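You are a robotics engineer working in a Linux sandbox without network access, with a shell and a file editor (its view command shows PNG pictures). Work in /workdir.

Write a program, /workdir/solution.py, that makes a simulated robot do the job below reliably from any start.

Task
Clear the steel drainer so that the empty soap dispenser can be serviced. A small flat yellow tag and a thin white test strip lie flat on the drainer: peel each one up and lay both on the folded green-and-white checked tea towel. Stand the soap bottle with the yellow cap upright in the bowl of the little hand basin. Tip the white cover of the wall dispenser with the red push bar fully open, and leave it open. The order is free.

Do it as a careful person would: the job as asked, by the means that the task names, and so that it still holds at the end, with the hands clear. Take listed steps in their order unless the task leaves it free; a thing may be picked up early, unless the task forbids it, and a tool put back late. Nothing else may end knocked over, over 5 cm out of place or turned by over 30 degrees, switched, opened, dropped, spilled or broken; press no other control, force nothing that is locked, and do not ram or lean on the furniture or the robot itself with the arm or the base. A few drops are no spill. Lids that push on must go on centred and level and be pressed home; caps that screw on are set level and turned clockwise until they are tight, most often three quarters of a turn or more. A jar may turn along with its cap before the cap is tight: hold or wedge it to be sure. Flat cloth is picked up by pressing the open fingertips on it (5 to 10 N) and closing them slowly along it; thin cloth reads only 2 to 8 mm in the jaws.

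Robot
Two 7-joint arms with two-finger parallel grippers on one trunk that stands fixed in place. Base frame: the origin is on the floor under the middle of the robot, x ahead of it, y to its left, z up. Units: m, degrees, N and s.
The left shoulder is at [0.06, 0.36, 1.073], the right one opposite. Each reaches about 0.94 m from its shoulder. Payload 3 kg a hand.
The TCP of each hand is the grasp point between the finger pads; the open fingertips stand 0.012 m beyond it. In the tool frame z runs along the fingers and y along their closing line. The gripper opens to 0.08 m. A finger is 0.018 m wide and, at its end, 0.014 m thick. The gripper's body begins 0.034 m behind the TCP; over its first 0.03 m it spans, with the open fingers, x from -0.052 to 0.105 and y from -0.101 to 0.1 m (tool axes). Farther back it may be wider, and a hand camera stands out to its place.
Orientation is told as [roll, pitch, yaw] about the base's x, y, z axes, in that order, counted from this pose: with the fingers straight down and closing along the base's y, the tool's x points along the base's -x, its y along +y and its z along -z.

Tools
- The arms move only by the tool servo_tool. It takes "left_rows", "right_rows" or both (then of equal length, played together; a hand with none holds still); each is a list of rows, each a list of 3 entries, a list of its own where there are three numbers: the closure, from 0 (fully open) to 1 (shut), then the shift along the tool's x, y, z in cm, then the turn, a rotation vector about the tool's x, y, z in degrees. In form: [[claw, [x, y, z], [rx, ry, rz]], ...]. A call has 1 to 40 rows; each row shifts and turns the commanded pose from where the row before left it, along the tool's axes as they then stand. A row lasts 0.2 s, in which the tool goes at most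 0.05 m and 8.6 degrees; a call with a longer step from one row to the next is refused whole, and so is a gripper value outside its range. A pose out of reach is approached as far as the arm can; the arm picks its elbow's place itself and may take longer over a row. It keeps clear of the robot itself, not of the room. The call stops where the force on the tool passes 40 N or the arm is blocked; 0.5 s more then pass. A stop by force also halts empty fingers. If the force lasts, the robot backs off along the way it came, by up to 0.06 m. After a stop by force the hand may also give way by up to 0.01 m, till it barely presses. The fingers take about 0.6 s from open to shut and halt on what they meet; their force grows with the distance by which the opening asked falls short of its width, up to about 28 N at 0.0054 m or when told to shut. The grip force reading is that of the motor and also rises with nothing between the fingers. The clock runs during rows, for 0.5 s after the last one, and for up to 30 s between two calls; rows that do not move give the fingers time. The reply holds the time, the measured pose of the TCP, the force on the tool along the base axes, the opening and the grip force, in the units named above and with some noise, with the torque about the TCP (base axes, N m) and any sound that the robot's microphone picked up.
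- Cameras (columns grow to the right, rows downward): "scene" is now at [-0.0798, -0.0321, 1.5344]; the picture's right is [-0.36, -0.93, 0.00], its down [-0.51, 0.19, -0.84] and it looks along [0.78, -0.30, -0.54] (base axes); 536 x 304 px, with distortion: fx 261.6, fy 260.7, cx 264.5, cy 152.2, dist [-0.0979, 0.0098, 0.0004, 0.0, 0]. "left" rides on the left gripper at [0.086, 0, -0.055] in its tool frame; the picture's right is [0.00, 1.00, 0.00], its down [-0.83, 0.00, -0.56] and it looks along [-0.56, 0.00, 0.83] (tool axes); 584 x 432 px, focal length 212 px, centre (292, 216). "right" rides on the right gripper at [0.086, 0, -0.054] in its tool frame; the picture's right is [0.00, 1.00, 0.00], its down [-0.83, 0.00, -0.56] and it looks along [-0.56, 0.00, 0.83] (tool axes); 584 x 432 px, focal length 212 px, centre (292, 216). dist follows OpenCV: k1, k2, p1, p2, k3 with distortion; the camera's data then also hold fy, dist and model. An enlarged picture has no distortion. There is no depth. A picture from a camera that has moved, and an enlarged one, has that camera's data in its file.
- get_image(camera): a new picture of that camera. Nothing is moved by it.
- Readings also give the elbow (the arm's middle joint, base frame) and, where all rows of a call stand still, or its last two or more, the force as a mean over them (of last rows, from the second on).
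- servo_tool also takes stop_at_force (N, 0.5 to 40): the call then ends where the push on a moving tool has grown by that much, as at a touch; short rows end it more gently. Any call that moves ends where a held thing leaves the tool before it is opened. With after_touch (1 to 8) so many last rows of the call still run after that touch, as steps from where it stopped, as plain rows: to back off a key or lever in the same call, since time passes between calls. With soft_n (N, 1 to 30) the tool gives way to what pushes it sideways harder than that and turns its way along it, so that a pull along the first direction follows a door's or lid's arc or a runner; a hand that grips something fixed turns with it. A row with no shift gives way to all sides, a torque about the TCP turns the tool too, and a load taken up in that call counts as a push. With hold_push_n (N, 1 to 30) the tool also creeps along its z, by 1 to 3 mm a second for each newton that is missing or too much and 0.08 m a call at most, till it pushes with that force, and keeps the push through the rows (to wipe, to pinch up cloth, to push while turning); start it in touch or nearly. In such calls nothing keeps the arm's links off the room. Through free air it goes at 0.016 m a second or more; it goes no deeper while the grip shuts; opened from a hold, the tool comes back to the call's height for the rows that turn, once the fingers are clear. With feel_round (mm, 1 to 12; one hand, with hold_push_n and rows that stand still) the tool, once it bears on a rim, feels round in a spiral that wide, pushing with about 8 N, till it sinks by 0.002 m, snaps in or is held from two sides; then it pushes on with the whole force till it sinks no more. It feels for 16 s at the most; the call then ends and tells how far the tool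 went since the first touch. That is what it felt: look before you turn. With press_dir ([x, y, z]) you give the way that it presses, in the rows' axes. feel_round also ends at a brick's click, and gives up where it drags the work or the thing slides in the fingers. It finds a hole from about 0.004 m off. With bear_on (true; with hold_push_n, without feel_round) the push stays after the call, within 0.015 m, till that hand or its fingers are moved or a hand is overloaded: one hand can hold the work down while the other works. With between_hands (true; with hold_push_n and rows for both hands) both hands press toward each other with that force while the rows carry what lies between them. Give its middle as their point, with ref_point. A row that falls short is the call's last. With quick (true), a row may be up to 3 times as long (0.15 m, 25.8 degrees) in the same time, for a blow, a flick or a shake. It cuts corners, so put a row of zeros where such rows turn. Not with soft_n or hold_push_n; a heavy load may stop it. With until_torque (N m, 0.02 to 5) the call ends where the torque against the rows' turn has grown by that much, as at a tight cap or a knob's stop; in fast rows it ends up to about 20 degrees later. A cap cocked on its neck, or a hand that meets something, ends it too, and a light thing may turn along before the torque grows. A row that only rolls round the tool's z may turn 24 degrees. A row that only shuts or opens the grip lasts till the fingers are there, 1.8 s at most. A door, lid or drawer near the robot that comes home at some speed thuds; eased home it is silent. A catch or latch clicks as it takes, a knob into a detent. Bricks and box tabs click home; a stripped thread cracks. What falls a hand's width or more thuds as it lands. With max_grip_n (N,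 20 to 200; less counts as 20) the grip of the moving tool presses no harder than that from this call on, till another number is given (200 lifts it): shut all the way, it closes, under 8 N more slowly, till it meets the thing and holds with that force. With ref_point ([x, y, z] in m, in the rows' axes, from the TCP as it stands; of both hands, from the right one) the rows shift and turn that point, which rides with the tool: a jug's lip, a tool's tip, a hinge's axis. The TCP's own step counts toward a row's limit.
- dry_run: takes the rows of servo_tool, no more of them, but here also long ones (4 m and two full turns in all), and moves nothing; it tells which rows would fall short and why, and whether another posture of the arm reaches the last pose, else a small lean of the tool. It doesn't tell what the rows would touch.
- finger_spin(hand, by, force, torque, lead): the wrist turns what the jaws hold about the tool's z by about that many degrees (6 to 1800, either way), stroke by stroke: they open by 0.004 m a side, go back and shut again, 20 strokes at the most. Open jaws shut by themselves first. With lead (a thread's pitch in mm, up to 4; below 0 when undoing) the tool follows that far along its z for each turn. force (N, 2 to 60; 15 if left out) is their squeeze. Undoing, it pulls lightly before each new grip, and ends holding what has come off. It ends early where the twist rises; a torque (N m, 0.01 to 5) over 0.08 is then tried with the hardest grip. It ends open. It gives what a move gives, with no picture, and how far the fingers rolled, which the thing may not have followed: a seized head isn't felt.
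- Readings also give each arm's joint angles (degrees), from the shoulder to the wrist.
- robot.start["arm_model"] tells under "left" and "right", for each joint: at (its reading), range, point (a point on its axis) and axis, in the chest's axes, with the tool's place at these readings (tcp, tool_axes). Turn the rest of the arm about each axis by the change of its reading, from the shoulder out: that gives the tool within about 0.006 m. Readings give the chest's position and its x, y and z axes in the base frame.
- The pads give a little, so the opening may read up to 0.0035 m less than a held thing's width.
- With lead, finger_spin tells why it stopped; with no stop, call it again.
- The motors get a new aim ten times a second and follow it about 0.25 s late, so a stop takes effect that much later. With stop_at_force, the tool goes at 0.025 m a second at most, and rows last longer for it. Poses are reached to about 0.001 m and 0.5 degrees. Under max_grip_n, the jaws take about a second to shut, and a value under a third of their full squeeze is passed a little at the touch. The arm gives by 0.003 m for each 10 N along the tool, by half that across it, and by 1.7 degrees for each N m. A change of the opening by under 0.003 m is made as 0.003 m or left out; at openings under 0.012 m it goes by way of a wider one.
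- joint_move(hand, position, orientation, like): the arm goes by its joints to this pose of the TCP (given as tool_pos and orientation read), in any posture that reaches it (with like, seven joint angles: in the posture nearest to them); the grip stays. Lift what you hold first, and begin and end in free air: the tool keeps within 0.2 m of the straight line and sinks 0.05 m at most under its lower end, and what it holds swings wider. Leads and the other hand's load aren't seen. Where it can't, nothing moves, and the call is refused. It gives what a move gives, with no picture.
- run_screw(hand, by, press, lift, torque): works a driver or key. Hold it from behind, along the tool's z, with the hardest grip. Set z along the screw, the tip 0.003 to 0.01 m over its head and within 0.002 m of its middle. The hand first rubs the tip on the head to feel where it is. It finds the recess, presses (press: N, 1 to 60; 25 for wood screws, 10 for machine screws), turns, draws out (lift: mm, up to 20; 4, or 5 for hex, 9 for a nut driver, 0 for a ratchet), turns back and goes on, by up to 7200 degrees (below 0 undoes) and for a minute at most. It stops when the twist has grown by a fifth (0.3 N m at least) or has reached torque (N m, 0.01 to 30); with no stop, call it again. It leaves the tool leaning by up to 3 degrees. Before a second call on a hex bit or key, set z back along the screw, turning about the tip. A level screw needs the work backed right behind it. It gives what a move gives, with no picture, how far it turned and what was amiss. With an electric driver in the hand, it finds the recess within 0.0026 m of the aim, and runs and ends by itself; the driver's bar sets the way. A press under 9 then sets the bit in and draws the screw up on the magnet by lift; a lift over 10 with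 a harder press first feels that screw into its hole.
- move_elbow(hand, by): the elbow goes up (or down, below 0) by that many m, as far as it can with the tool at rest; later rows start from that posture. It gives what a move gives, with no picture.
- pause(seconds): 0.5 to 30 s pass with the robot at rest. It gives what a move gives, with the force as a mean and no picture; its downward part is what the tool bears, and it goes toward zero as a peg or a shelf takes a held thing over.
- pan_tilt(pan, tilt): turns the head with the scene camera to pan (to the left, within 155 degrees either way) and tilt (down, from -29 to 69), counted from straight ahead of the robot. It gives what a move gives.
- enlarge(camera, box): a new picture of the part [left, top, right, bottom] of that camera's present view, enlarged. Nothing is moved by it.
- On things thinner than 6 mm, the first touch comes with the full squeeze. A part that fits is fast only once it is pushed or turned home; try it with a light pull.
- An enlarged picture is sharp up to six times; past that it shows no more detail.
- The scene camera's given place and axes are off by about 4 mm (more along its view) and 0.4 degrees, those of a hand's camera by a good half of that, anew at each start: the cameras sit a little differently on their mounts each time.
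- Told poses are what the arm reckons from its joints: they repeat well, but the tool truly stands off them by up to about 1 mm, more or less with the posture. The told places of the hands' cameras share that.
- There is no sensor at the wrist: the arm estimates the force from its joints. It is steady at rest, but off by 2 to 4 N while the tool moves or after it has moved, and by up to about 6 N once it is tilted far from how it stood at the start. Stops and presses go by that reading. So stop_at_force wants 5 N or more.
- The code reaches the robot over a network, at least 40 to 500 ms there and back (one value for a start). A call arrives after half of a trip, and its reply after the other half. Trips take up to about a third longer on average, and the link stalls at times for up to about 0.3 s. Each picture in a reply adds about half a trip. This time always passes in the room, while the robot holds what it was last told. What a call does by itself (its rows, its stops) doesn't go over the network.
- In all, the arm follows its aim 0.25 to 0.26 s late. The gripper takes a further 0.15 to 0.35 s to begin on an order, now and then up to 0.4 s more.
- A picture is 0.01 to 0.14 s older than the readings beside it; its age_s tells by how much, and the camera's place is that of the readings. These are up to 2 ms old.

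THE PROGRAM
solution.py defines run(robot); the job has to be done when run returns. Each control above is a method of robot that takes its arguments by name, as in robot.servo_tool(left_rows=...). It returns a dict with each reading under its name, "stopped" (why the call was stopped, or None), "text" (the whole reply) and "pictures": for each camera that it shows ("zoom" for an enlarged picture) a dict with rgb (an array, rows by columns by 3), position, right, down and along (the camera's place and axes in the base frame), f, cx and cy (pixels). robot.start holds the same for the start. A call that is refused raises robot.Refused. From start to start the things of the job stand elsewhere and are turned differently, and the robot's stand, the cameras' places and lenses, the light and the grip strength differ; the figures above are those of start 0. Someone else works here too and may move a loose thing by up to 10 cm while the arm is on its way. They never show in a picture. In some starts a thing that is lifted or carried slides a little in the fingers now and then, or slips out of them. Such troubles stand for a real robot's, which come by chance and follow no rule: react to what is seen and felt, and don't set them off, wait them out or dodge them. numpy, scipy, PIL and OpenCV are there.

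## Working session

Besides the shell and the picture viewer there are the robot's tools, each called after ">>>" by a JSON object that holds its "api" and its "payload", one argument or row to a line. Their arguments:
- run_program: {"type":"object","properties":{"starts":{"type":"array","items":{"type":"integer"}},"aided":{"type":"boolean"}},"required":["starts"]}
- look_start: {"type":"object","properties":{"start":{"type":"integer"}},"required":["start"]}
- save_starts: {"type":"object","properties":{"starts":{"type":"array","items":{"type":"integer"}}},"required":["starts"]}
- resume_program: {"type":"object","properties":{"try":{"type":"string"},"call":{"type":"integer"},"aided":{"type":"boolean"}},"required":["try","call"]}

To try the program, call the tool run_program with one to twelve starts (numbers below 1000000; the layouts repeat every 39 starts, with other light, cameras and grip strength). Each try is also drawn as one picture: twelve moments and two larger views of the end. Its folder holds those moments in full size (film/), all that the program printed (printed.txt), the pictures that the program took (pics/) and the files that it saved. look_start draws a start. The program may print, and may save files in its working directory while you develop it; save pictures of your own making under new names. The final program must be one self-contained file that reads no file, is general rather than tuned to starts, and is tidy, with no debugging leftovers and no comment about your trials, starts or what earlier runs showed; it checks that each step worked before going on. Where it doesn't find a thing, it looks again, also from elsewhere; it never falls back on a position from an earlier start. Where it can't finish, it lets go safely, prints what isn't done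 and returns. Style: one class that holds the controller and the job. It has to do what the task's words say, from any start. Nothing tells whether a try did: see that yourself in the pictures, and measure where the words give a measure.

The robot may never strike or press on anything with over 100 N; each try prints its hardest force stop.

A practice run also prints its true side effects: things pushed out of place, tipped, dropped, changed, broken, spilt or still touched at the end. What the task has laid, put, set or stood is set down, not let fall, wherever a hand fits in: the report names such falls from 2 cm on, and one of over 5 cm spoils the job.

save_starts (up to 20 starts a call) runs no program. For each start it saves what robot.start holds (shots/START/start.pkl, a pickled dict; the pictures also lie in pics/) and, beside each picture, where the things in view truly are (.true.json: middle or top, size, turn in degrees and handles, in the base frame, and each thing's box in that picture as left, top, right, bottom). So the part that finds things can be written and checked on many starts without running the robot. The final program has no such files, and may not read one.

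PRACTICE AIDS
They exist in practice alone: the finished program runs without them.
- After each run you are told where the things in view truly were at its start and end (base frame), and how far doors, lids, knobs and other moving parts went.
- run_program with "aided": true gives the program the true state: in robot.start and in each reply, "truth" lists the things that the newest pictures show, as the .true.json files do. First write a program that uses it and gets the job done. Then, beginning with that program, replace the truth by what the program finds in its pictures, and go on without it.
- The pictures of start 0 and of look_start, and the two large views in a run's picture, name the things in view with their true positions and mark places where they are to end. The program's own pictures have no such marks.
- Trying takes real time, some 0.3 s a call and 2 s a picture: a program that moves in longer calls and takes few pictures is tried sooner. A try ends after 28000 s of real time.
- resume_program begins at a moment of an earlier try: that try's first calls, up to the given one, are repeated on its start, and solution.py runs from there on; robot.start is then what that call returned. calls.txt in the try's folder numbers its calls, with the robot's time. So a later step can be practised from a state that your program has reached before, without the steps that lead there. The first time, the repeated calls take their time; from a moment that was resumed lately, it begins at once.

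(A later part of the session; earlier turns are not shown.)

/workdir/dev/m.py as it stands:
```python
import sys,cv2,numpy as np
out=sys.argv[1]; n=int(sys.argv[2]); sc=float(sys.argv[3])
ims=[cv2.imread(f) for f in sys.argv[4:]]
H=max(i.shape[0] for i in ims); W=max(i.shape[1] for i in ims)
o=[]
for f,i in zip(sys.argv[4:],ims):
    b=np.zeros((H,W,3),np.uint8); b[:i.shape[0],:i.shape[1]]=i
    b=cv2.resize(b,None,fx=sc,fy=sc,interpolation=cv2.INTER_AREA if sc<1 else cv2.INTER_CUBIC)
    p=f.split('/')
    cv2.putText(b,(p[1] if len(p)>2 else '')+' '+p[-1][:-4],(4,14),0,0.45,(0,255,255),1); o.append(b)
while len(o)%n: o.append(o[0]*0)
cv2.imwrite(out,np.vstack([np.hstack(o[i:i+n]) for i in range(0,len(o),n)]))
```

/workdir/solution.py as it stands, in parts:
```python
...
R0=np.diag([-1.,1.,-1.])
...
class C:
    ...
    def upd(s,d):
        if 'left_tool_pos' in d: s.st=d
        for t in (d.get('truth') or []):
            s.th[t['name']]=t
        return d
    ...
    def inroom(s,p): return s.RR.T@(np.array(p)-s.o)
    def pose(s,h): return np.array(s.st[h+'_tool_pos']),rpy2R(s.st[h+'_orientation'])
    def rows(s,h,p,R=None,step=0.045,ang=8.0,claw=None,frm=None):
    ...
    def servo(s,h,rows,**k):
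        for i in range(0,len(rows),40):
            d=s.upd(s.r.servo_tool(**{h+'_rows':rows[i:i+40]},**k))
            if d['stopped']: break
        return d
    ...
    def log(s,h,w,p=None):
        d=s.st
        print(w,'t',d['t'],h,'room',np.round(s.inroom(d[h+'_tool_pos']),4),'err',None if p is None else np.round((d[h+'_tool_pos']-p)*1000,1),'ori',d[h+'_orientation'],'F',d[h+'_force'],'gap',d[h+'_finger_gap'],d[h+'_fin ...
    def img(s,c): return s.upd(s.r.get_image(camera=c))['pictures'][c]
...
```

View /workdir/view/a.png

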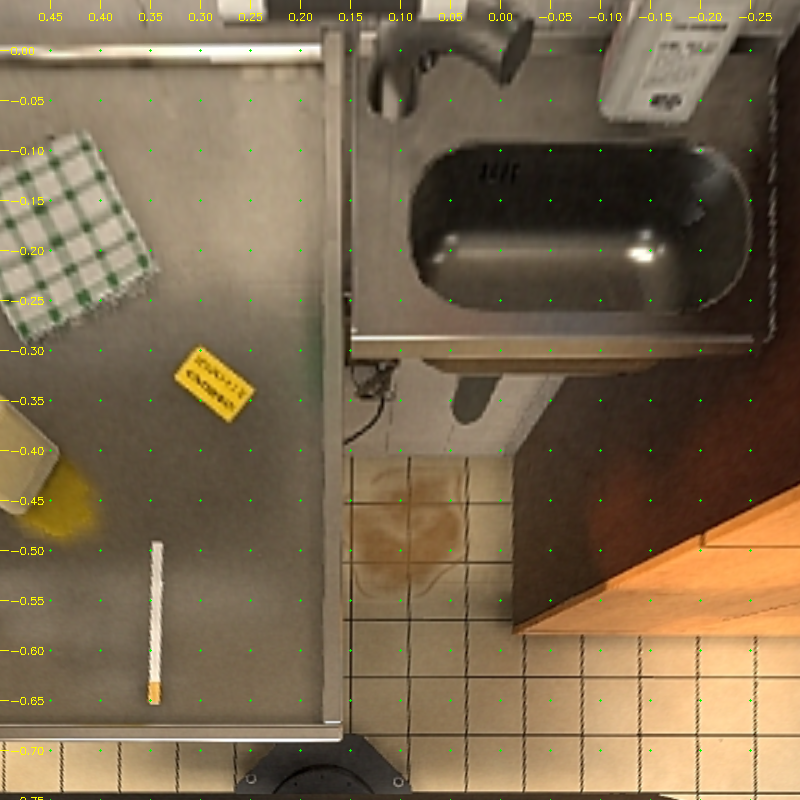

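```bash
cd /workdir; cat > dev/p1_head.py <<'E'
"""Clears the drainer, stands the soap bottle in the hand basin and opens the soap dispenser.

All places are in a room frame that is fitted to the pictures: its origin is on the floor under
the hinge of the soap dispenser, x points into the wall, y to the left along it and z up.
"""
import cv2
import numpy as np
from scipy.spatial.transform import Rotation

HANDS = ("left", "right")
UP = np.array([0.0, 0.0, 1.0])
FINGERS_DOWN = np.diag([-1.0, 1.0, -1.0])

# ---- the arm (the left one is the mirror image of the right one)
SHOULDER = np.array([0.06, -0.36, 1.073])
UPPER_ARM = np.array([0.0825, 0.0, 0.316])
FOREARM = np.array([-0.0825, 0.0, 0.384])
WRIST_TO_TCP = np.array([-0.088, 0.0, 0.207])
Q_MIN = np.radians([-164, -99, -164, 6, -164, -33, -209])
Q_MAX = np.radians([164, 99, 164, 174, 164, 179, 119])
TIP = 0.012                 # the fingertips stand this far beyond the TCP
FINGER_HALF_WIDTH = 0.009
FULL_GAP = 0.08
# balls that cover the arm: link, x, y, z in the link's frame, radius; the fingers come last
BALLS = np.array([
    (1, 0, 0.06, 0, 0.075), (1, 0, -0.06, 0, 0.075), (1, 0, 0, 0.12, 0.062), (1, 0, 0, 0.18, 0.06),
    (2, 0, 0, 0.23, 0.062), (2, 0.04, 0.03, 0.28, 0.06),
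    (3, 0, 0.055, 0, 0.065), (3, 0, -0.055, 0, 0.065), (3, -0.045, -0.03, 0.05, 0.06),
    (3, -0.0825, 0, 0.1, 0.06), (4, 0, 0, -0.22, 0.06), (4, 0, 0.04, -0.175, 0.055),
    (4, 0, 0.075, -0.13, 0.04), (4, 0, 0.085, -0.085, 0.04), (4, 0, 0.085, -0.045, 0.04),
    (4, 0, 0.07, 0, 0.06), (5, 0, 0, 0, 0.055), (5, -0.045, 0, 0, 0.055),
    (5, -0.088, 0, -0.025, 0.055), (5, -0.088, 0, 0.02, 0.052), (6, 0, 0, -0.13, 0.05),
    *[(6, 0, y, -0.122, 0.03) for y in (-0.05, 0.05)],
    *[(6, 0, y, -0.105, 0.025) for y in (-0.08, 0.08)],
    *[(6, 0, y, -0.086, 0.03) for y in (-0.075, -0.038, 0, 0.038, 0.075)],
    *[(6, 0, y, -0.055, 0.023) for y in (-0.082, -0.055, -0.027, 0, 0.027, 0.055, 0.082)],
    (6, -0.036, 0, -0.085, 0.024), (6, 0.05, 0, -0.085, 0.012), (6, 0.086, 0, -0.058, 0.024),
    *[(6, 0, y, -0.008, 0.022) for y in (-0.045, 0, 0.045)]])
FINGER_BALLS = 3
UPPER_ARM_BALLS = 6
FIRST_WRIST_BALL = 15
# balls that cover the head and its mast, in the base frame
MAST = np.array([(-0.12, 0, z, 0.04) for z in np.arange(0.8, 1.5, 0.07)] + [(-0.11, 0, 1.55, 0.12)])

# ---- the fixed furniture, as boxes: x from, x to, y from, y to, z from, z to
DRAINER_Z = 0.912
FURNITURE = {
    "wall": (0.012, 0.5, -2, 3, 0, 3),
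    "sink unit": (-0.69, 0.1, 0.158, 2.5, 0, DRAINER_Z),
    "front rim": (-0.69, -0.673, 0.158, 2.5, 0.8, 0.924),
    "side rim": (-0.69, 0.1, 0.158, 0.178, 0.8, 0.924),
    "sink tap": (-0.3, 0.1, 1.1, 1.35, 0.9, 1.3),
    "basin": (-0.295, 0.1, -0.275, 0.148, 0.5, 0.914),
    "basin tap": (-0.1, 0.1, 0.05, 0.135, 0.9, 1.045),
    "spout": (-0.155, -0.07, 0.0, 0.08, 0.99, 1.055),
    "sanitiser bottle": (-0.072, 0.1, -0.195, -0.095, 0.9, 1.07),
    "soap dispenser": (-0.107, 0.1, -0.065, 0.065, 1.152, 1.42),
    "sanitiser dispenser": (-0.107, 0.1, -0.243, -0.113, 1.152, 1.42),
    "plaster box": (-0.09, 0.1, 0.135, 0.23, 1.275, 1.515),
    "wall cupboard": (-0.37, 0.1, 0.235, 2.5, 1.5, 2.5),
    "paper dispenser": (-0.25, 0.1, -0.16, 0.11, 1.6, 2.1),
    "first aid box": (-0.2, 0.1, -1.0, -0.4, 1.55, 2.1),
    "cabinet": (-0.468, 0.1, -1.5, -0.273, 0, 1.243),
    "cabinet handles": (-0.51, -0.4, -1.0, -0.5, 0, 1.14),
}
OPEN_COVER = (-0.275, 0.1, -0.065, 0.065, 1.35, 1.53)
HINGE_Z = 1.398


class Trouble(Exception):
    """A step did not go as planned."""


def unit(v):
    v = np.asarray(v, float)
    return v / np.linalg.norm(v, axis=-1, keepdims=True)


def turn(axis, angle):
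    """Rotation matrices about the x (0), y (1) or z (2) axis."""
    i, j = (axis + 1) % 3, (axis + 2) % 3
    R = np.zeros(np.shape(angle) + (3, 3))
    R[..., axis, axis] = 1
    R[..., i, i] = R[..., j, j] = np.cos(angle)
    R[..., j, i] = np.sin(angle)
    R[..., i, j] = -R[..., j, i]
    return R


def heading(angle):
    return np.array([np.cos(angle), np.sin(angle), 0.0])


def wrap(angle, period=2 * np.pi):
    return (angle + period / 2) % period - period / 2


def downward(yaw, lean=0.0):
    """Tool axes with level closing line; the fingers lean towards yaw, away from the camera."""
    return turn(2, yaw) @ turn(1, -lean) @ FINGERS_DOWN


def between(start, end, count):
    """So many poses from start (left out) to end, on the straight way."""
    (p0, R0), (p1, R1) = start, end
    share = np.arange(1, count + 1)[:, None] / count
    swing = Rotation.from_matrix(R0.T @ R1).as_rotvec()
    return p0 + share * (p1 - p0), R0 @ Rotation.from_rotvec(share * swing).as_matrix()


def steps(start, end, length, angle):
    """The number of steps of at most this length and angle from one pose to another."""
    swing = np.arccos(np.clip((np.trace(start[1].T @ end[1]) - 1) / 2, -1, 1))
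    return max(1, int(np.ceil(max(np.linalg.norm(end[0] - start[0]) / length, swing / angle))))

E
cat > dev/p2_motion.py <<'E'

class Job:
    def __init__(self, robot):
        self.robot = robot
        self.state = robot.start
        self.random = np.random.default_rng(0)
        self.gap = {hand: FULL_GAP for hand in HANDS}
        self.boxes = dict(FURNITURE)
        self.origin, self.axes = np.zeros(3), np.eye(3)     # the room frame in the base frame

    # ------------------------------------------------------------------ readings

    def call(self, control, **arguments):
        reply = getattr(self.robot, control)(**arguments)
        if "left_tool_pos" in reply:
            self.state = reply
        return reply

    def in_room(self, point):
        return (np.asarray(point) - self.origin) @ self.axes

    def joints(self, hand):
        return np.radians(self.state[hand + "_joint angles"])

    def pose(self, hand):
        R = Rotation.from_euler("xyz", self.state[hand + "_orientation"], degrees=True).as_matrix()
        return self.in_room(self.state[hand + "_tool_pos"]), self.axes.T @ R @ FINGERS_DOWN

    def opening(self, hand):
        return self.state[hand + "_finger_gap"]

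    # ------------------------------------------------------------------ kinematics

    @staticmethod
    def side(hand):
        return -1 if hand == "left" else 1

    def shoulder(self, hand):
        return self.in_room(SHOULDER * [1, self.side(hand), 1])

    def links(self, hand, q):
        """Origins and axes of the seven links; the last one's are the tool's."""
        R, axes = self.axes.T, []
        for i in range(7):
            R = R @ (turn(1, q[..., i]) if i % 2 else turn(2, self.side(hand) * q[..., i]))
            axes.append(R)
        shoulder = np.broadcast_to(self.shoulder(hand), R.shape[:-1])
        elbow = shoulder + axes[2] @ UPPER_ARM
        wrist = elbow + axes[3] @ FOREARM
        tcp = wrist + axes[5] @ WRIST_TO_TCP
        return np.stack([shoulder] * 3 + [elbow, wrist, wrist, tcp], -2), np.stack(axes, -3)

    def postures(self, hand, pose, count=40):
        """Up to so many sets of joint angles that put the tool at this pose."""
        side = self.side(hand)
        q7 = np.arange(Q_MIN[6], Q_MAX[6], np.radians(1.5))
        R6 = pose[1] @ turn(2, -side * q7)
        reach = pose[0] - R6 @ WRIST_TO_TCP - self.shoulder(hand)
        a, b = np.linalg.norm(UPPER_ARM), np.linalg.norm(FOREARM)
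        straight = np.arctan2(UPPER_ARM[0], UPPER_ARM[2]) - np.arctan2(FOREARM[0], FOREARM[2])
        with np.errstate(invalid="ignore"):
            q4 = straight + np.arccos(((reach ** 2).sum(-1) - a * a - b * b) / (2 * a * b))
            from4, from6 = turn(1, -q4) @ UPPER_ARM + FOREARM, np.einsum("nij,ni->nj", R6, reach)
            twist = np.arcsin(-from6[:, 1] / from4[:, 0])
        found = []
        for q5 in (twist, wrap(np.pi - twist)):
            q6 = np.arctan2(from4[:, 0] * np.cos(q5), from4[:, 2]) - np.arctan2(from6[:, 0], from6[:, 2])
            q6 = wrap(q6 - np.pi / 2) + np.pi / 2
            R3 = self.axes @ R6 @ turn(1, -q6) @ turn(2, -q5) @ turn(1, -q4)
            for s in (1, -1):
                q1 = np.arctan2(s * R3[:, 1, 2], s * R3[:, 0, 2])
                q2 = s * np.arccos(np.clip(R3[:, 2, 2], -1, 1))
                q3 = np.arctan2(s * R3[:, 2, 1], -s * R3[:, 2, 0])
                found.append(np.stack([side * q1, q2, side * q3, q4, side * q5, q6, q7], -1))
        q = np.concatenate(found)
        q = q[self.play(q) > np.radians(8)]
        if len(q) > count:
            along = np.cumsum(np.minimum(np.linalg.norm(np.diff(q, axis=0, prepend=q[:1]), axis=1), 0.5))
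            q = q[np.unique(np.searchsorted(along, np.linspace(0, along[-1], count)))]
        return q

    @staticmethod
    def play(q):
        """How far the joints are from their ends, and the elbow from being straight."""
        ends = np.minimum(q - Q_MIN, Q_MAX - q).min(-1)
        return np.minimum(ends, q[..., 3] - np.radians(34))

    def follow(self, hand, q, p, R):
        """The joint angles that the servo goes to from q for a nearby pose, and by what it misses."""
        for _ in range(3):
            origins, axes = self.links(hand, q)
            spin = np.stack([axes[:, i, :, 1] if i % 2 else self.side(hand) * axes[:, i, :, 2]
                             for i in range(7)], 1)
            J = np.concatenate([np.cross(spin, origins[:, 6:] - origins), 0.3 * spin], -1)
            miss = np.concatenate([p - origins[:, 6], 0.15 * np.cross(axes[:, 6], R, axis=1).sum(-1)], -1)
            soft = np.radians(25)
            relief = 0.15 * (np.maximum(Q_MIN + soft - q, 0) - np.maximum(q - Q_MAX + soft, 0))
            rest = miss - np.einsum("nji,nj->ni", J, relief)
            gain = np.linalg.solve(J.transpose(0, 2, 1) @ J + 2e-5 * np.eye(6), rest[..., None])
            q = q + np.clip(relief + (J @ gain)[..., 0], -0.3, 0.3)
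        return q, np.linalg.norm(miss, axis=-1)

    def balls(self, hand, q):
        origins, axes = self.links(hand, q)
        link = BALLS[:, 0].astype(int)
        offsets = BALLS[:, 1:4] * [1, self.side(hand), 1]
        return origins[..., link, :] + (axes[..., link, :, :] @ offsets[..., None])[..., 0]

    def clearance(self, hand, q, fingers=True, ignore=()):
        """The least distance of the arm from the furniture and the rest of the robot."""
        count = len(BALLS) - (0 if fingers else FINGER_BALLS)
        centres, radii = self.balls(hand, q)[:, :count].astype(np.float32), BALLS[:count, 4]
        least = np.full(len(q), np.inf)
        for name, box in self.boxes.items():
            if name not in ignore:
                low, high = np.float32(box[0::2]), np.float32(box[1::2])
                out = centres - np.clip(centres, low, high)
                least = np.minimum(least, (np.sqrt(np.einsum("nbi,nbi->nb", out, out)) - radii).min(-1))

        def apart(points, sizes, others, other_sizes):
            squares = ((points ** 2).sum(-1)[..., None] + (others ** 2).sum(-1)[..., None, :]
                       - 2 * points @ np.swapaxes(others, -1, -2))
            return (np.sqrt(np.abs(squares)) - sizes[:, None] - other_sizes).min((-1, -2))

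        other = HANDS[hand == "left"]
        body = np.vstack([self.balls(other, self.joints(other)), self.in_room(MAST[:, :3]),
                          self.shoulder(other) - 0.17 * UP])
        body_radii = np.concatenate([BALLS[:, 4], MAST[:, 3], [0.08]])
        own = np.concatenate([centres[:, :UPPER_ARM_BALLS], centres[:, :2].mean(1, keepdims=True) - 0.15 * UP], 1)
        own_radii = np.append(radii[:UPPER_ARM_BALLS], 0.075)
        wrist = slice(FIRST_WRIST_BALL, None)
        return np.minimum.reduce([least, apart(centres, radii, body, body_radii) - 0.03,
                                  apart(centres[:, wrist], radii[wrist], own, own_radii)])

    # ------------------------------------------------------------------ planning

    def rehearse(self, hand, q, ways, ignore=()):
        """Least clearance and joint play of the arm along ways (lists of poses), one from each q."""
        distinct = {id(way): way for way in ways}
        index = np.array([list(distinct).index(id(way)) for way in ways])
        room, play = self.clearance(hand, q, False, ignore), self.play(q)
        q = q.copy()
        for leg in range(1, len(ways[0])):
            count = max(steps(way[leg - 1], way[leg], 0.035, 0.2) for way in distinct.values())
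            poses = [between(way[leg - 1], way[leg], count) for way in distinct.values()]
            p, R = (np.array([pose[k] for pose in poses]) for k in (0, 1))
            for i in range(count):
                alive = np.flatnonzero((room > 0) & (play > 0))
                if not len(alive):
                    return room, play
                q[alive], miss = self.follow(hand, q[alive], p[index[alive], i], R[index[alive], i])
                room[alive] = np.minimum(room[alive], self.clearance(hand, q[alive], False, ignore))
                play[alive] = np.minimum(play[alive], np.where(miss < 0.001, self.play(q[alive]), -1))
        return room, play

    def choose(self, options, ignore=(), count=16):
        """The best of the options (dicts with hand, way and cost) and the posture to begin it in."""
        best, best_cost = None, np.inf
        options = sorted(options, key=lambda option: option["cost"])
        options = [option for option in options if self.within_reach(option["hand"], option["way"])]
        for first in range(0, len(options), 24):
            if options[first]["cost"] > best_cost - 0.15:
                break
            for hand in HANDS:
                pairs = [(option, q) for option in options[first:first + 24] if option["hand"] == hand
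                         for q in self.postures(hand, option["way"][0], count)]
                if not pairs:
                    continue
                q = np.array([pair[1] for pair in pairs])
                room, play = self.rehearse(hand, q, [pair[0]["way"] for pair in pairs], ignore)
                cost = (np.array([pair[0]["cost"] for pair in pairs])
                        + 4 * np.clip(1 - room / 0.03, 0, 1) ** 2 + 0.5 * np.clip(1 - room / 0.08, 0, 1)
                        + 3 * np.clip(1 - play / np.radians(24), 0, 1) ** 2
                        + 0.08 * np.linalg.norm(q - self.joints(hand), axis=1))
                cost[(room < 0.004) | (play < np.radians(5))] = np.inf
                k = np.argmin(cost)
                if cost[k] < best_cost:
                    best, best_cost = dict(pairs[k][0], q=q[k], room=room[k], play=play[k]), cost[k]
        return best

    def within_reach(self, hand, way):
        for p, R in way:
            flange = p - WRIST_TO_TCP[2] * R[:, 2] - self.shoulder(hand)
            along = flange @ R[:, 2]
            across = np.sqrt(max(flange @ flange - along ** 2, 0)) + WRIST_TO_TCP[0]
            if np.hypot(along, across) > 0.716:
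                return False
        return True

    def route(self, hand, goal):
        """Postures that lead clear of everything from the present one to the goal."""
        start = self.joints(hand)
        ends = np.array([start, goal])
        end_room = self.clearance(hand, ends)

        def free(a, b):
            q = a + np.linspace(0, 1, 2 + int(np.abs(b - a).max() / 0.04))[:, None] * (b - a)
            near = end_room - 0.003 + 0.08 * np.linalg.norm(q[:, None] - ends, axis=-1)
            return (self.clearance(hand, q) >= np.minimum(near.min(-1), 0.045)).all()

        def trace(tree, k):
            return [] if k is None else trace(tree, tree[k][1]) + [tree[k][0]]

        def extend(tree, target):
            k = int(np.argmin([np.linalg.norm(node[0] - target) for node in tree]))
            while True:
                distance = np.linalg.norm(target - tree[k][0])
                q = tree[k][0] + (target - tree[k][0]) * min(1, 0.6 / max(distance, 1e-9))
                if not free(tree[k][0], q):
                    return k, False
                tree.append((q, k))
                k = len(tree) - 1
                if distance <= 0.6:
                    return k, True

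        trees, path = ([(start, None)], [(goal, None)]), [start, goal] if free(start, goal) else None
        for attempt in range(1500):
            if path:
                break
            grown, other = trees[attempt % 2], trees[1 - attempt % 2]
            target = start + self.random.random() * (goal - start) + self.random.normal(0, 0.3 + attempt / 300, 7)
            k, _ = extend(grown, np.clip(target, Q_MIN + [0.3, 0.3, 0.3, 0.7, 0.3, 0.3, 0.3], Q_MAX - 0.3))
            m, joined = extend(other, grown[k][0])
            if joined:
                path = trace(grown, k) + trace(other, m)[-2::-1]
                path = path[::-1] if attempt % 2 else path
        if not path:
            raise Trouble(f"no free way for the {hand} arm")
        short, i = [start], 0
        while i < len(path) - 1:
            i = next((j for j in range(len(path) - 1, i + 1, -1) if free(path[i], path[j])), i + 1)
            short.append(path[i])
        return short

    # ------------------------------------------------------------------ moving

    def travel(self, hand, goal):
        """Goes by the joints to a posture, in legs so short that the tool keeps near their chords."""
        path = self.route(hand, goal)
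        legs = list(zip(path, path[1:]))
        while legs:
            a, b = legs.pop(0)
            share = np.linspace(0, 1, 9)[:, None]
            origins, axes = self.links(hand, a + share * (b - a))
            p = origins[:, 6]
            bow = np.linalg.norm(p - p[0] - share * (p[-1] - p[0]), axis=1).max()
            if bow > 0.08 or p[:, 2].min() < min(p[0, 2], p[-1, 2]) - 0.02 or np.abs(b - a).max() > 1.6:
                legs[:0] = [(a, (a + b) / 2), ((a + b) / 2, b)]
                continue
            angles = Rotation.from_matrix(self.axes @ axes[-1, 6] @ FINGERS_DOWN).as_euler("xyz", degrees=True)
            try:
                reply = self.call("joint_move", hand=hand, position=(self.origin + self.axes @ p[-1]).tolist(),
                                  orientation=angles.tolist(), like=np.degrees(b).tolist())
            except self.robot.Refused as refusal:
                raise Trouble(f"the {hand} arm refused a move: {refusal}")
            if reply["stopped"]:
                raise Trouble(f"the {hand} arm was stopped: {reply['stopped']}")

    def servo(self, hand, way, length=0.03, angle=0.1, **options):
        """Moves the tool through the poses in straight lines; tells why it was stopped, if it was."""
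        claw = float(np.clip(1 - self.gap[hand] / FULL_GAP, 0, 1))
        rows, last = [], self.pose(hand)
        for pose in way:
            for p, R in zip(*between(last, pose, steps(last, pose, length, angle))):
                swing = Rotation.from_matrix(last[1].T @ R).as_rotvec(degrees=True)
                rows.append([claw, (100 * (p - last[0]) @ last[1]).tolist(), swing.tolist()])
                last = p, R
        for first in range(0, len(rows), 40):
            stopped = self.call("servo_tool", **{hand + "_rows": rows[first:first + 40]}, **options)["stopped"]
            if stopped:
                return stopped
        return None

    def glide(self, hand, way, length=0.03, angle=0.1):
        """Moves the tool through free air and checks that it got there."""
        stopped = self.servo(hand, way, length, angle)
        if stopped or steps(self.pose(hand), way[-1], 0.006, 0.06) > 1:
            raise Trouble(f"the {hand} hand fell short ({stopped or 'out of reach'})")

    def set_gap(self, hand, gap, **options):
        self.gap[hand] = gap
        claw = float(np.clip(1 - gap / FULL_GAP, 0, 1))
        self.call("servo_tool", **{hand + "_rows": [[claw, [0, 0, 0], [0, 0, 0]]] * 2}, **options)
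E
cat > dev/devtools.py <<'E'

import time, pickle
np.set_printoptions(precision=4, suppress=True, linewidth=200)
class Dev(Job):
    def __init__(self, robot):
        super().__init__(robot); self.th={}; self.note(robot.start); self.log=[]
    def note(self,d):
        for t in d.get('truth') or []: self.th[t['name']]=t
    def call(self,control,**a):
        q0={h:self.state[h+'_joint angles'] for h in HANDS}
        d=super().call(control,**a); self.note(d)
        h=a.get('hand') or ('left' if 'left_rows' in a else 'right' if 'right_rows' in a else None)
        if h and control!='dry_run':
            ex=[l for l in d['text'].split('\n') if not l.startswith(('left_','right_','t:','chest','head','right joints allow','left joints allow'))]
            ex=[e[:60]+'..' if 'changed by as much' in e else e for e in ex]
            dq=''
            if 'like' in a: dq=' dq %.0f'%np.abs(np.array(a['like'])-d[h+'_joint angles']).max()
            print('  t%.1f'%d['t'],control[:5],h[0],self.pose(h)[0],'q',np.round(d[h+'_joint angles']).astype(int).tolist(),'F',np.round(np.array(d[h+'_force'])@self.axes,1),'g',d[h+'_finger_gap'],d[h+'_finger_force'],'clr %.3f'%self.clearance(h,self.joints(h)[None],False)[0]+dq,*ex)
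        return d
    def true_room(self):
        c=self.th['hand soap dispenser cover']; a=unit(c['axis'])
        self.axes=np.array([[a[1],-a[0],0],a,[0,0,1]]).T; self.origin=np.array(c['pivot'])*[1,1,0]
    def thing(self,n):
        t=[v for k,v in self.th.items() if n in k][0]
        return self.in_room(t['centre']),np.radians(t.get('yaw',0))-np.arctan2(self.axes[1,0],self.axes[0,0]),t
    def show(self,n):
        p,y,t=self.thing(n); print('     TRUE',n,p,'yaw %.0f'%np.degrees(y),'tilt',t.get('tilt'),'now',t.get('now'),t.get('foot_top_z'))
    def img(self,c): return self.call('get_image',camera=c)['pictures'][c]
E
cat dev/p1_head.py dev/p2_motion.py dev/devtools.py > solution.py; cat >> solution.py <<'E'
def run(robot):
    j=Dev(robot); j.true_room()
    def at(th,x=-0.088,z=-0.245):
        a=np.radians(th); return np.array([x*np.cos(a)+z*np.sin(a),0,1.398+z*np.cos(a)-x*np.sin(a)-0.009])
    opts=[]
    for h in HANDS:
        for az in (0,-15,15,-30,30):
            for pitch in (0,10):
                for roll in (180,160,200):
                    R=downward(np.radians(az),np.radians(90+pitch))@turn(2,np.radians(roll))
                    way=[(np.array([-0.2,0,1.13]),R),(np.array([-0.088,0,1.13]),R)]+[(at(t),R) for t in (0,30,60,85)]
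                    opts.append(dict(hand=h,way=way,cost=abs(az)/60+pitch/30+abs(roll-180)/50,tag=(az,pitch,roll)))
    t0=time.time()
    b=j.choose(opts,ignore=['soap dispenser']); print(b['hand'],b['tag'],b['room'],np.degrees(b['play']),np.degrees(b['q']),time.time()-t0)
    h=b['hand']; R=b['way'][0][1]
    j.set_gap(h,0); j.travel(h,b['q'])
    j.img(h)
    j.glide(h,b['way'][1:2],0.02); j.img(h)
    j.servo(h,[(at(0)+[0,0,0.01],R)],0.002,stop_at_force=5)
    for th in [1,2,4,6,10,15,20,30,40]:
        if j.servo(h,[(at(th),R)],0.01): break
        j.img(h); print(th); j.show('soap dispenser cover'); j.show('soap push')
    p=j.pose(h)[0]
    j.servo(h,[(p+[-0.02,0,-0.04],R),(p+[-0.12,0,-0.04],R)],0.01)
    j.call('pause',seconds=3); j.img(h); j.show('soap dispenser cover'); j.show('soap push')
E
```

```text
(no output)
```

>>> {"api": "run_program", "payload": {
  "starts": [7],
  "aided": true
}}

```text
start 7: the program crashed; ended at 2 s after 2 calls; force stops 0; side effects: none; picture: runs/010_start7/film.png
truly, at the start (base frame, m): plastic code tag middle [0.604, 0.078, 0.913], turned 51.0 degrees; folded tea towel middle [0.748, 0.235, 0.92], turned -62.0 degrees; sanitiser test stick middle [0.366, 0.135, 0.914], turned 179.0 degrees; hand soap refill middle [0.516, 0.27, 0.984], turned 149.0 degrees; hand basin top [0.768, -0.287, 0.78], turned -90.0 degrees; hand soap dispenser cover middle [0.879, -0.208, 1.306], turned to 0.0 degrees (shut 0.0, open 85.0)
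truly, at the end (base frame, m): plastic code tag middle [0.604, 0.078, 0.913], turned 51.0 degrees; folded tea towel middle [0.748, 0.235, 0.92], turned -62.0 degrees; sanitiser test stick middle [0.366, 0.135, 0.914], turned 179.0 degrees; hand soap refill middle [0.516, 0.27, 0.984], turned 149.0 degrees; hand basin top [0.768, -0.287, 0.78], turned -90.0 degrees; hand soap dispenser cover middle [0.879, -0.208, 1.306], turned to 0.0 degrees (shut 0.0, open 85.0)
truly, parts that move: hand soap dispenser cover turns from 0 (shut) to 85 (open) degrees: 0 at the start, 0 to 0 on the way, 0 at the end
right (-15, 0, 180) 0.017822534054517745 32.43323133882812 [  38.2155   10.4662  -20.6483  117.4291 -131.5668   46.3987  -33.5   ] 0.2758908271789551
  t2.0 servo r [-0.6349  0.0617  1.5191] q [30, -12, 8, 57, 2, 134, 39] F [0.  0.  0.1] g 0.0 27.4 clr 0.037
Traceback (most recent call last):
  File "solution.py", line 367, in travel
    reply = self.call("joint_move", hand=hand, position=(self.origin + self.axes @ p[-1]).tolist(),
  File "solution.py", line 409, in call
    d=super().call(control,**a); self.note(d)
  File "solution.py", line 129, in call
    reply = getattr(self.robot, control)(**arguments)
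Refused: it found no way there; nothing moved

During handling of the above exception, another exception occurred:

Traceback (most recent call last):
  File "solution.py", line 442, in run
    j.set_gap(h,0); j.travel(h,b['q'])
                    ~~~~~~~~^^^^^^^^^^
  File "solution.py", line 370, in travel
    raise Trouble(f"the {hand} arm refused a move: {refusal}")
<run_path>.Trouble: the right arm refused a move: it found no way there; nothing moved
```

```bash
cd /workdir; D=$(ls -d runs/* | tail -1); P=$D/pics; cut -c1-260 $D/printed.txt | head -40; python3 dev/m.py view/a.png 4 0.75 $(ls $P/*.png | grep -v 000_ | sed -n '1p;2p;8p;$p')
```

```text
right (-15, 0, 180) 0.017822534054517745 32.43323133882812 [  38.2155   10.4662  -20.6483  117.4291 -131.5668   46.3987  -33.5   ] 0.2758908271789551
  t2.0 servo r [-0.6349  0.0617  1.5191] q [30, -12, 8, 57, 2, 134, 39] F [0.  0.  0.1] g 0.0 27.4 clr 0.037
Traceback (most recent call last):
  File "solution.py", line 367, in travel
    reply = self.call("joint_move", hand=hand, position=(self.origin + self.axes @ p[-1]).tolist(),
  File "solution.py", line 409, in call
    d=super().call(control,**a); self.note(d)
  File "solution.py", line 129, in call
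    reply = getattr(self.robot, control)(**arguments)
Refused: it found no way there; nothing moved

During handling of the above exception, another exception occurred:

Traceback (most recent call last):
  File "solution.py", line 442, in run
    j.set_gap(h,0); j.travel(h,b['q'])
                    ~~~~~~~~^^^^^^^^^^
  File "solution.py", line 370, in travel
    raise Trouble(f"the {hand} arm refused a move: {refusal}")
<run_path>.Trouble: the right arm refused a move: it found no way there; nothing movedTraceback (most recent call last):
  File "/workdir/dev/m.py", line 4, in <module>
    H=max(i.shape[0] for i in ims); W=max(i.shape[1] for i in ims)
ValueError: max() iterable argument is empty
```

View /workdir/view/a.png

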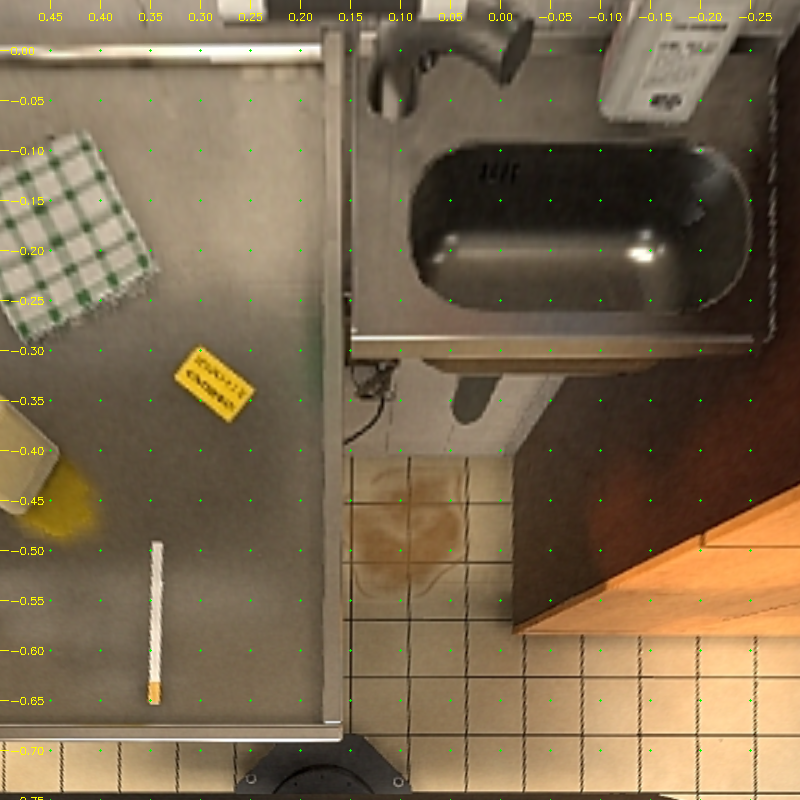

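```bash
cd /workdir; cat dev/p1_head.py dev/p2_motion.py dev/devtools.py > solution.py; cat >> solution.py <<'E'
def run(robot):
    j=Dev(robot); j.true_room()
    h='right'
    goal=np.radians([38.2155,10.4662,-20.6483,117.4291,-131.5668,46.3987,-33.5])
    def jm(h,b):
        o,a=j.links(h,b); ang=Rotation.from_matrix(j.axes@a[6]@FINGERS_DOWN).as_euler('xyz',degrees=True)
        try: j.call('joint_move',hand=h,position=(j.origin+j.axes@o[6]).tolist(),orientation=ang.tolist(),like=np.degrees(b).tolist()); return True
        except robot.Refused as e: print('refused',np.degrees(b).round(),o[6],e); return False
    path=j.route(h,goal); print(np.degrees(path).round())
    q0=j.joints(h)
    a,b=path[0],path[1]
    s=np.linspace(0,1,9)[:,None]; print(j.links(h,a+s*(b-a))[0][:,6], j.clearance(h,a+s*(b-a)))
    for f in (1,0.5,0.25,0.1):
        if jm(h,a+f*(b-a)): break
    jm(h,q0)
    jm('left',np.radians([-20,-30,0,110,0,90,-20]))
    for f in (1,0.5,0.25,0.1):
        if jm(h,a+f*(b-a)): break
    jm(h,goal)
E
```

```text
(no output)
```

>>> {"api": "run_program", "payload": {
  "starts": [7],
  "aided": true
}}

```text
start 7: the program ran to its end; ended at 13 s after 7 calls; force stops 0; side effects: none; picture: runs/011_start7/film.png
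truly, at the start (base frame, m): plastic code tag middle [0.604, 0.078, 0.913], turned 51.0 degrees; folded tea towel middle [0.748, 0.235, 0.92], turned -62.0 degrees; sanitiser test stick middle [0.366, 0.135, 0.914], turned 179.0 degrees; hand soap refill middle [0.516, 0.27, 0.984], turned 149.0 degrees; hand basin top [0.768, -0.287, 0.78], turned -90.0 degrees; hand soap dispenser cover middle [0.879, -0.208, 1.306], turned to 0.0 degrees (shut 0.0, open 85.0)
truly, at the end (base frame, m): plastic code tag middle [0.604, 0.078, 0.913], turned 51.0 degrees; folded tea towel middle [0.748, 0.235, 0.92], turned -62.0 degrees; sanitiser test stick middle [0.366, 0.135, 0.914], turned 179.0 degrees; hand soap refill middle [0.516, 0.27, 0.984], turned 149.0 degrees; hand basin top [0.768, -0.287, 0.78], turned -90.0 degrees; hand soap dispenser cover middle [0.879, -0.208, 1.306], turned to 0.0 degrees (shut 0.0, open 85.0); hand soap push bar middle [0.841, -0.208, 1.18], slid to -0.0 (shut 0.0, open 0.012); hand sanitiser push bar middle [0.841, -0.386, 1.18], slid to -0.0 (shut 0.0, open 0.012); large hand sanitiser refill middle [0.9, -0.352, 0.989], turned -94.0 degrees; hand sanitiser dispenser cover middle [0.879, -0.386, 1.306], turned to 0.0 degrees (shut 0.0, open 85.0); blue plaster pack middle [0.878, -0.042, 1.397], turned -90.0 degrees; wound wipe pack middle [0.915, -0.013, 1.398], turned -90.0 degrees
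truly, parts that move: hand soap dispenser cover turns from 0 (shut) to 85 (open) degrees: 0 at the start, 0 to 0 on the way, 0 at the end; hand soap push bar slides from 0 (shut) to 12 (open) mm: -0 at the start, -0 to -0 on the way, -0 at the end; hand sanitiser push bar slides from 0 (shut) to 12 (open) mm: -0 at the start, -0 to -0 on the way, -0 at the end; hand sanitiser dispenser cover turns from 0 (shut) to 85 (open) degrees: 0 at the start, 0 to 0 on the way, 0 at the end
[[  30.  -12.    8.   57.    2.  134.   39.]
 [  43.  -17.  -13.   79.  -73.  117.    0.]
 [  37.    6.  -15.  107. -107.   62.  -20.]
 [  38.   10.  -21.  117. -132.   46.  -34.]]
[[-0.6349  0.0621  1.519 ]
 [-0.6024  0.0306  1.5137]
 [-0.5738 -0.0045  1.5117]
 [-0.5495 -0.0419  1.5132]
 [-0.5295 -0.0802  1.5183]
 [-0.5136 -0.118   1.5269]
 [-0.5015 -0.1539  1.5387]
 [-0.4925 -0.1868  1.5534]
 [-0.486  -0.2156  1.5704]] [0.0367 0.0606 0.0911 0.1027 0.1014 0.1063 0.1173 0.1328 0.1516]
refused [ 43. -17. -13.  79. -73. 117.   0.] [-0.486  -0.2156  1.5704] it found no way there; nothing moved
  t2.2 joint r [-0.5295 -0.0811  1.5179] q [37, -14, -3, 68, -36, 126, 20] F [ 2.  -0.2  0.9] g 0.0799 0.0 clr 0.102 dq 1
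  t4.1 joint r [-0.6352  0.0625  1.5191] q [31, -12, 7, 57, 2, 134, 39] F [-1.3  0.8 -0.4] g 0.0799 0.0 clr 0.036 dq 1
  t6.8 joint l [-0.5013  0.7045  1.3473] q [-21, -30, 1, 110, 0, 90, -20] F [0.5 1.9 0.2] g 0.0799 0.1 clr 0.102 dq 1
refused [ 43. -17. -13.  79. -73. 117.   0.] [-0.486  -0.2156  1.5704] it found no way there; nothing moved
  t9.1 joint r [-0.5289 -0.0803  1.5188] q [37, -14, -3, 68, -36, 126, 20] F [ 0.5 -0.6  1.2] g 0.0799 0.0 clr 0.164 dq 1
  t12.4 joint r [-0.2001  0.      1.1296] q [34, 10, -16, 118, -132, 47, -34] F [0.4 0.1 0.3] g 0.0799 0.0 clr 0.085 dq 4
```

```bash
cd /workdir; cat dev/p1_head.py dev/p2_motion.py dev/devtools.py > solution.py; cat >> solution.py <<'E'
def run(robot):
    j=Dev(robot); j.true_room()
    h='right'
    def jm(h,b):
        o,a=j.links(h,b); ang=Rotation.from_matrix(j.axes@a[6]@FINGERS_DOWN).as_euler('xyz',degrees=True)
        try: d=robot.joint_move(hand=h,position=(j.origin+j.axes@o[6]).tolist(),orientation=ang.tolist(),like=np.degrees(b).tolist())
        except robot.Refused as e: print('refused',np.degrees(b).round(),j.origin+j.axes@o[6],'clr %.3f'%j.clearance(h,b[None])[0],e); return False
        print('ok     ',np.degrees(b).round(),j.origin+j.axes@o[6],'dq %.0f'%np.abs(np.degrees(b)-d[h+'_joint angles']).max(),'dt %.1f'%(d['t']-j.state['t']),'move %.0f'%np.degrees(np.abs(b-j.joints(h)).max()),d['stopped']); j.state=d; return True
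    jm('left',np.radians([-20,-30,0,110,0,90,-20]))
    for q in [[30,-12,8,57,2,134,39],[30,-17,8,52,2,134,39],[30,-22,8,50,2,134,39],[30,-30,8,50,2,134,39],[30,-12,8,57,2,134,39],[37,-14,-3,68,-36,126,20],[39,-15,-6,72,-48,123,13],[41,-16,-9,75,-60,120,7],[43,-17,-13,79,-73,117,0],[43,-10,-13,85,-73,117,0],[43,-17,-13,79,-73,117,0],[20,-20,0,80,0,30,0],[20,-25,0,75,0,10,0]]:
        jm(h,np.radians(q))
    n=0
    while n<40:
        q=j.joints(h)+j.random.normal(0,0.5,7)
        if j.play(q)<0.2 or j.links(h,q)[0][6,2]<1.05: continue
        a=j.joints(h); s=np.linspace(0,1,20)[:,None]
        if j.clearance(h,a+s*(q-a)).min()<0.07: continue
        jm(h,q); n+=1
E
```

```text
(no output)
```

>>> {"api": "run_program", "payload": {
  "starts": [5],
  "aided": true
}}

```text
start 5: the program ran to its end; ended at 108 s after 54 calls; force stops 0; side effects: none; picture: runs/012_start5/film.png
truly, at the start (base frame, m): plastic code tag middle [0.547, -0.231, 0.913], turned 87.0 degrees; folded tea towel middle [0.965, -0.247, 0.92], turned -9.0 degrees; sanitiser test stick middle [0.775, 0.004, 0.914], turned -134.0 degrees; hand soap refill middle [0.806, -0.489, 0.984], turned 44.0 degrees; hand soap dispenser cover middle [0.757, -0.768, 1.306], turned to 0.0 degrees (shut 0.0, open 85.0)
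truly, at the end (base frame, m): plastic code tag middle [0.547, -0.231, 0.913], turned 87.0 degrees; folded tea towel middle [0.965, -0.247, 0.92], turned -9.0 degrees; sanitiser test stick middle [0.775, 0.004, 0.914], turned -134.0 degrees; hand soap refill middle [0.806, -0.489, 0.984], turned 44.0 degrees; hand soap dispenser cover middle [0.757, -0.768, 1.306], turned to 0.0 degrees (shut 0.0, open 85.0); blue plaster pack middle [0.874, -0.651, 1.397], turned -135.0 degrees; used paper towel roll middle [0.709, -0.745, 1.735], turned -135.0 degrees; wound wipe pack middle [0.921, -0.656, 1.398], turned -135.0 degrees; towel dispenser cover middle [0.661, -0.698, 1.812], turned to 0.0 degrees (shut 0.0, open 54.0); hand sanitiser dispenser cover middle [0.631, -0.894, 1.306], turned to 0.0 degrees (shut 0.0, open 85.0)
truly, parts that move: hand soap dispenser cover turns from 0 (shut) to 85 (open) degrees: 0 at the start, 0 to 0 on the way, 0 at the end; towel dispenser cover turns from 0 (shut) to 54 (open) degrees: 0 at the start, 0 to 0 on the way, 0 at the end; right door of the right wall cupboard slides from 0 (shut) to 380 (open) mm: 0 at the start, 0 to 0 on the way, 0 at the end; first aid cabinet door turns from 0 (shut) to 105 (open) degrees: 0 at the start, 0 to 0 on the way, 0 at the end; hand soap push bar slides from 0 (shut) to 12 (open) mm: -0 at the start, -0 to -0 on the way, -0 at the end; hand sanitiser dispenser cover turns from 0 (shut) to 85 (open) degrees: 0 at the start, 0 to 0 on the way, 0 at the end
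  26.  61.  73.] [-0.4224 -0.7755  1.3395] dq 0 dt 2.1 move 43 None
ok      [ -41.  -29. -127.   87.   26.  109.   90.] [-0.4551 -0.5001  1.1553] dq 2 dt 2.0 move 48 None
ok      [ -87.   28. -136.   62.   67.  107.   81.] [-0.3912 -0.4629  1.5981] dq 5 dt 2.5 move 58 None
ok      [ -88.   10. -121.   65.  109.   74.   92.] [-0.4561 -0.3687  1.7445] dq 3 dt 1.9 move 46 None
ok      [-117.   41. -134.   70.  109.  104.   82.] [-0.4751 -0.4197  1.6184] dq 8 dt 1.9 move 33 None
ok      [-81.  59. -74. 100. 138.  85.  84.] [-0.3941 -0.9813  1.051 ] dq 1 dt 2.5 move 57 None
ok      [ -79.   38. -107.   79.  127.  123.   84.] [-0.2689 -0.8459  1.5017] dq 8 dt 1.7 move 39 None
ok      [-99.  37. -98.  60. 152.  65.  75.] [-0.4634 -0.7651  1.688 ] dq 8 dt 2.2 move 54 None
ok      [-86.  -4. -85.  50.  90.  90.  62.] [-0.2985 -0.5723  1.7727] dq 6 dt 2.3 move 55 None
ok      [-68.  24. -96.  72.  83. 118.  33.] [-0.2081 -0.8509  1.4422] dq 5 dt 2.4 move 31 None
ok      [-89.  56. -98.  62.  80.  95.  72.] [-0.4189 -0.9182  1.2726] dq 5 dt 2.6 move 38 None
ok      [-125.   48.  -84.   59.   52.   68.   84.] [-0.7012 -0.5136  1.3209] dq 3 dt 1.9 move 36 None
ok      [-137.   54.  -82.   54.   30.   59.   63.] [-0.7419 -0.3657  1.3181] dq 2 dt 2.2 move 22 None
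ok      [-111.   33. -128.   54.  -23.   50.   81.] [-0.3424 -0.2391  1.8217] dq 2 dt 2.2 move 50 None
ok      [-126.   72. -113.   83.  -34.   72.   62.] [-0.496  -0.2159  1.4833] dq 50 dt 2.5 move 39 None
ok      [-144.   48.  -88.  101.  -15.   53.   55.] [-0.4235  0.0884  1.1935] dq 0 dt 2.5 move 69 None
ok      [-112.   44.  -54.   72.   -6.   48.   59.] [-0.6574 -0.7154  1.1614] dq 1 dt 1.8 move 33 None
ok      [-102.   10.  -86.  112.    3.   52.   57.] [-0.5488 -0.2911  1.1381] dq 0 dt 2.0 move 40 None
ok      [-63.  20. -72. 128. -19.  -2.  26.] [-0.3723 -0.8581  1.0812] dq 1 dt 2.9 move 53 None
ok      [ -26.   34. -144.  119.  -14.   12.   29.] [-0.4539 -0.551   1.4837] dq 2 dt 3.7 move 72 None
ok      [ -45.   31. -135.  111.  -22.   49.    0.] [-0.4848 -0.4008  1.3988] dq 1 dt 1.7 move 36 None
ok      [ -36.   45. -142.  145.  -31.    7.   24.] [-0.4374 -0.4338  1.2908] dq 3 dt 2.0 move 42 None
ok      [  16.   18. -144.  126.  -39.    8.  -14.] [-0.2678 -0.877   1.2944] dq 2 dt 2.3 move 53 None
ok      [   1.   79. -151.  126.  -43.  -15.    1.] [ 0.096  -0.7553  1.6065] dq 70 dt 2.7 move 61 None
ok      [ 113.   30. -141.  109. -107.   16.   58.] [ 0.607  -0.5133  1.4955] dq 5 dt 2.3 move 49 None
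```

```bash
cd /workdir; D=$(ls -d runs/* | tail -1); cut -c1-150 $D/printed.txt | head -24
```

```text
ok      [-20. -30.   0. 110.   0.  90. -20.] [0.4358 0.4968 1.3473] dq 1 dt 2.3 move 24 None
ok      [ 30. -12.   8.  57.   2. 134.  39.] [ 0.3007 -0.1473  1.5227] dq 2 dt 1.5 move 29 None
ok      [ 30. -17.   8.  52.   2. 134.  39.] [ 0.2539 -0.1754  1.5734] dq 3 dt 1.0 move 5 None
ok      [ 30. -22.   8.  50.   2. 134.  39.] [ 0.2094 -0.2016  1.6032] dq 3 dt 1.8 move 5 None
ok      [ 30. -30.   8.  50.   2. 134.  39.] [ 0.1437 -0.2395  1.6271] dq 3 dt 1.3 move 8 None
ok      [ 30. -12.   8.  57.   2. 134.  39.] [ 0.3007 -0.1473  1.5227] dq 4 dt 1.4 move 18 None
ok      [ 37. -14.  -3.  68. -36. 126.  20.] [ 0.4081 -0.2868  1.5171] dq 1 dt 2.5 move 39 None
ok      [ 39. -15.  -6.  72. -48. 123.  13.] [ 0.4278 -0.3308  1.5273] dq 5 dt 1.2 move 12 None
ok      [ 41. -16.  -9.  75. -60. 120.   7.] [ 0.4403 -0.3726  1.5484] dq 0 dt 1.2 move 13 None
ok      [ 43. -17. -13.  79. -73. 117.   0.] [ 0.4508 -0.4171  1.5698] dq 3 dt 1.3 move 13 None
ok      [ 43. -10. -13.  85. -73. 117.   0.] [ 0.5047 -0.369   1.4998] dq 2 dt 1.1 move 7 None
ok      [ 43. -17. -13.  79. -73. 117.   0.] [ 0.4508 -0.4171  1.5698] dq 0 dt 1.1 move 7 None
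ok      [ 20. -20.   0.  80.   0.  30.   0.] [ 0.4995 -0.2     1.7496] dq 0 dt 2.9 move 87 None
ok      [ 20. -25.   0.  75.   0.  10.   0.] [ 0.3585 -0.2514  1.884 ] dq 0 dt 1.4 move 20 None
ok      [-16. -46. -15.  66.  12.  40.  -4.] [ 0.0221 -0.5064  1.9081] dq 1 dt 1.8 move 36 None
ok      [ 24. -65.  -5.  92.  14.  19. -30.] [ 0.0235 -0.4478  1.8656] dq 0 dt 2.8 move 39 None
ok      [ 10. -59. -34.  86.   9.  34. -24.] [ 0.083  -0.7382  1.7672] dq 2 dt 1.8 move 29 None
ok      [ 22. -78. -38. 108.  50.  -2.  20.] [ 0.088  -0.8602  1.617 ] dq 66 dt 3.4 move 43 None
ok      [-26. -12. -76.  87. 103.  19.  60.] [-0.1768 -0.9876  1.5228] dq 0 dt 2.8 move 50 None
ok      [-28.  -7. -56.  65. 144.  39.  84.] [ 0.087  -0.883   1.7993] dq 1 dt 2.0 move 41 None
ok      [-29. -30. -26.  57. 146.  15.  69.] [ 0.0031 -0.6245  1.9232] dq 1 dt 2.5 move 31 None
ok      [-39. -45. -32. 109. 145.  18.  28.] [ 0.0356 -0.8218  1.6015] dq 1 dt 3.1 move 52 None
```

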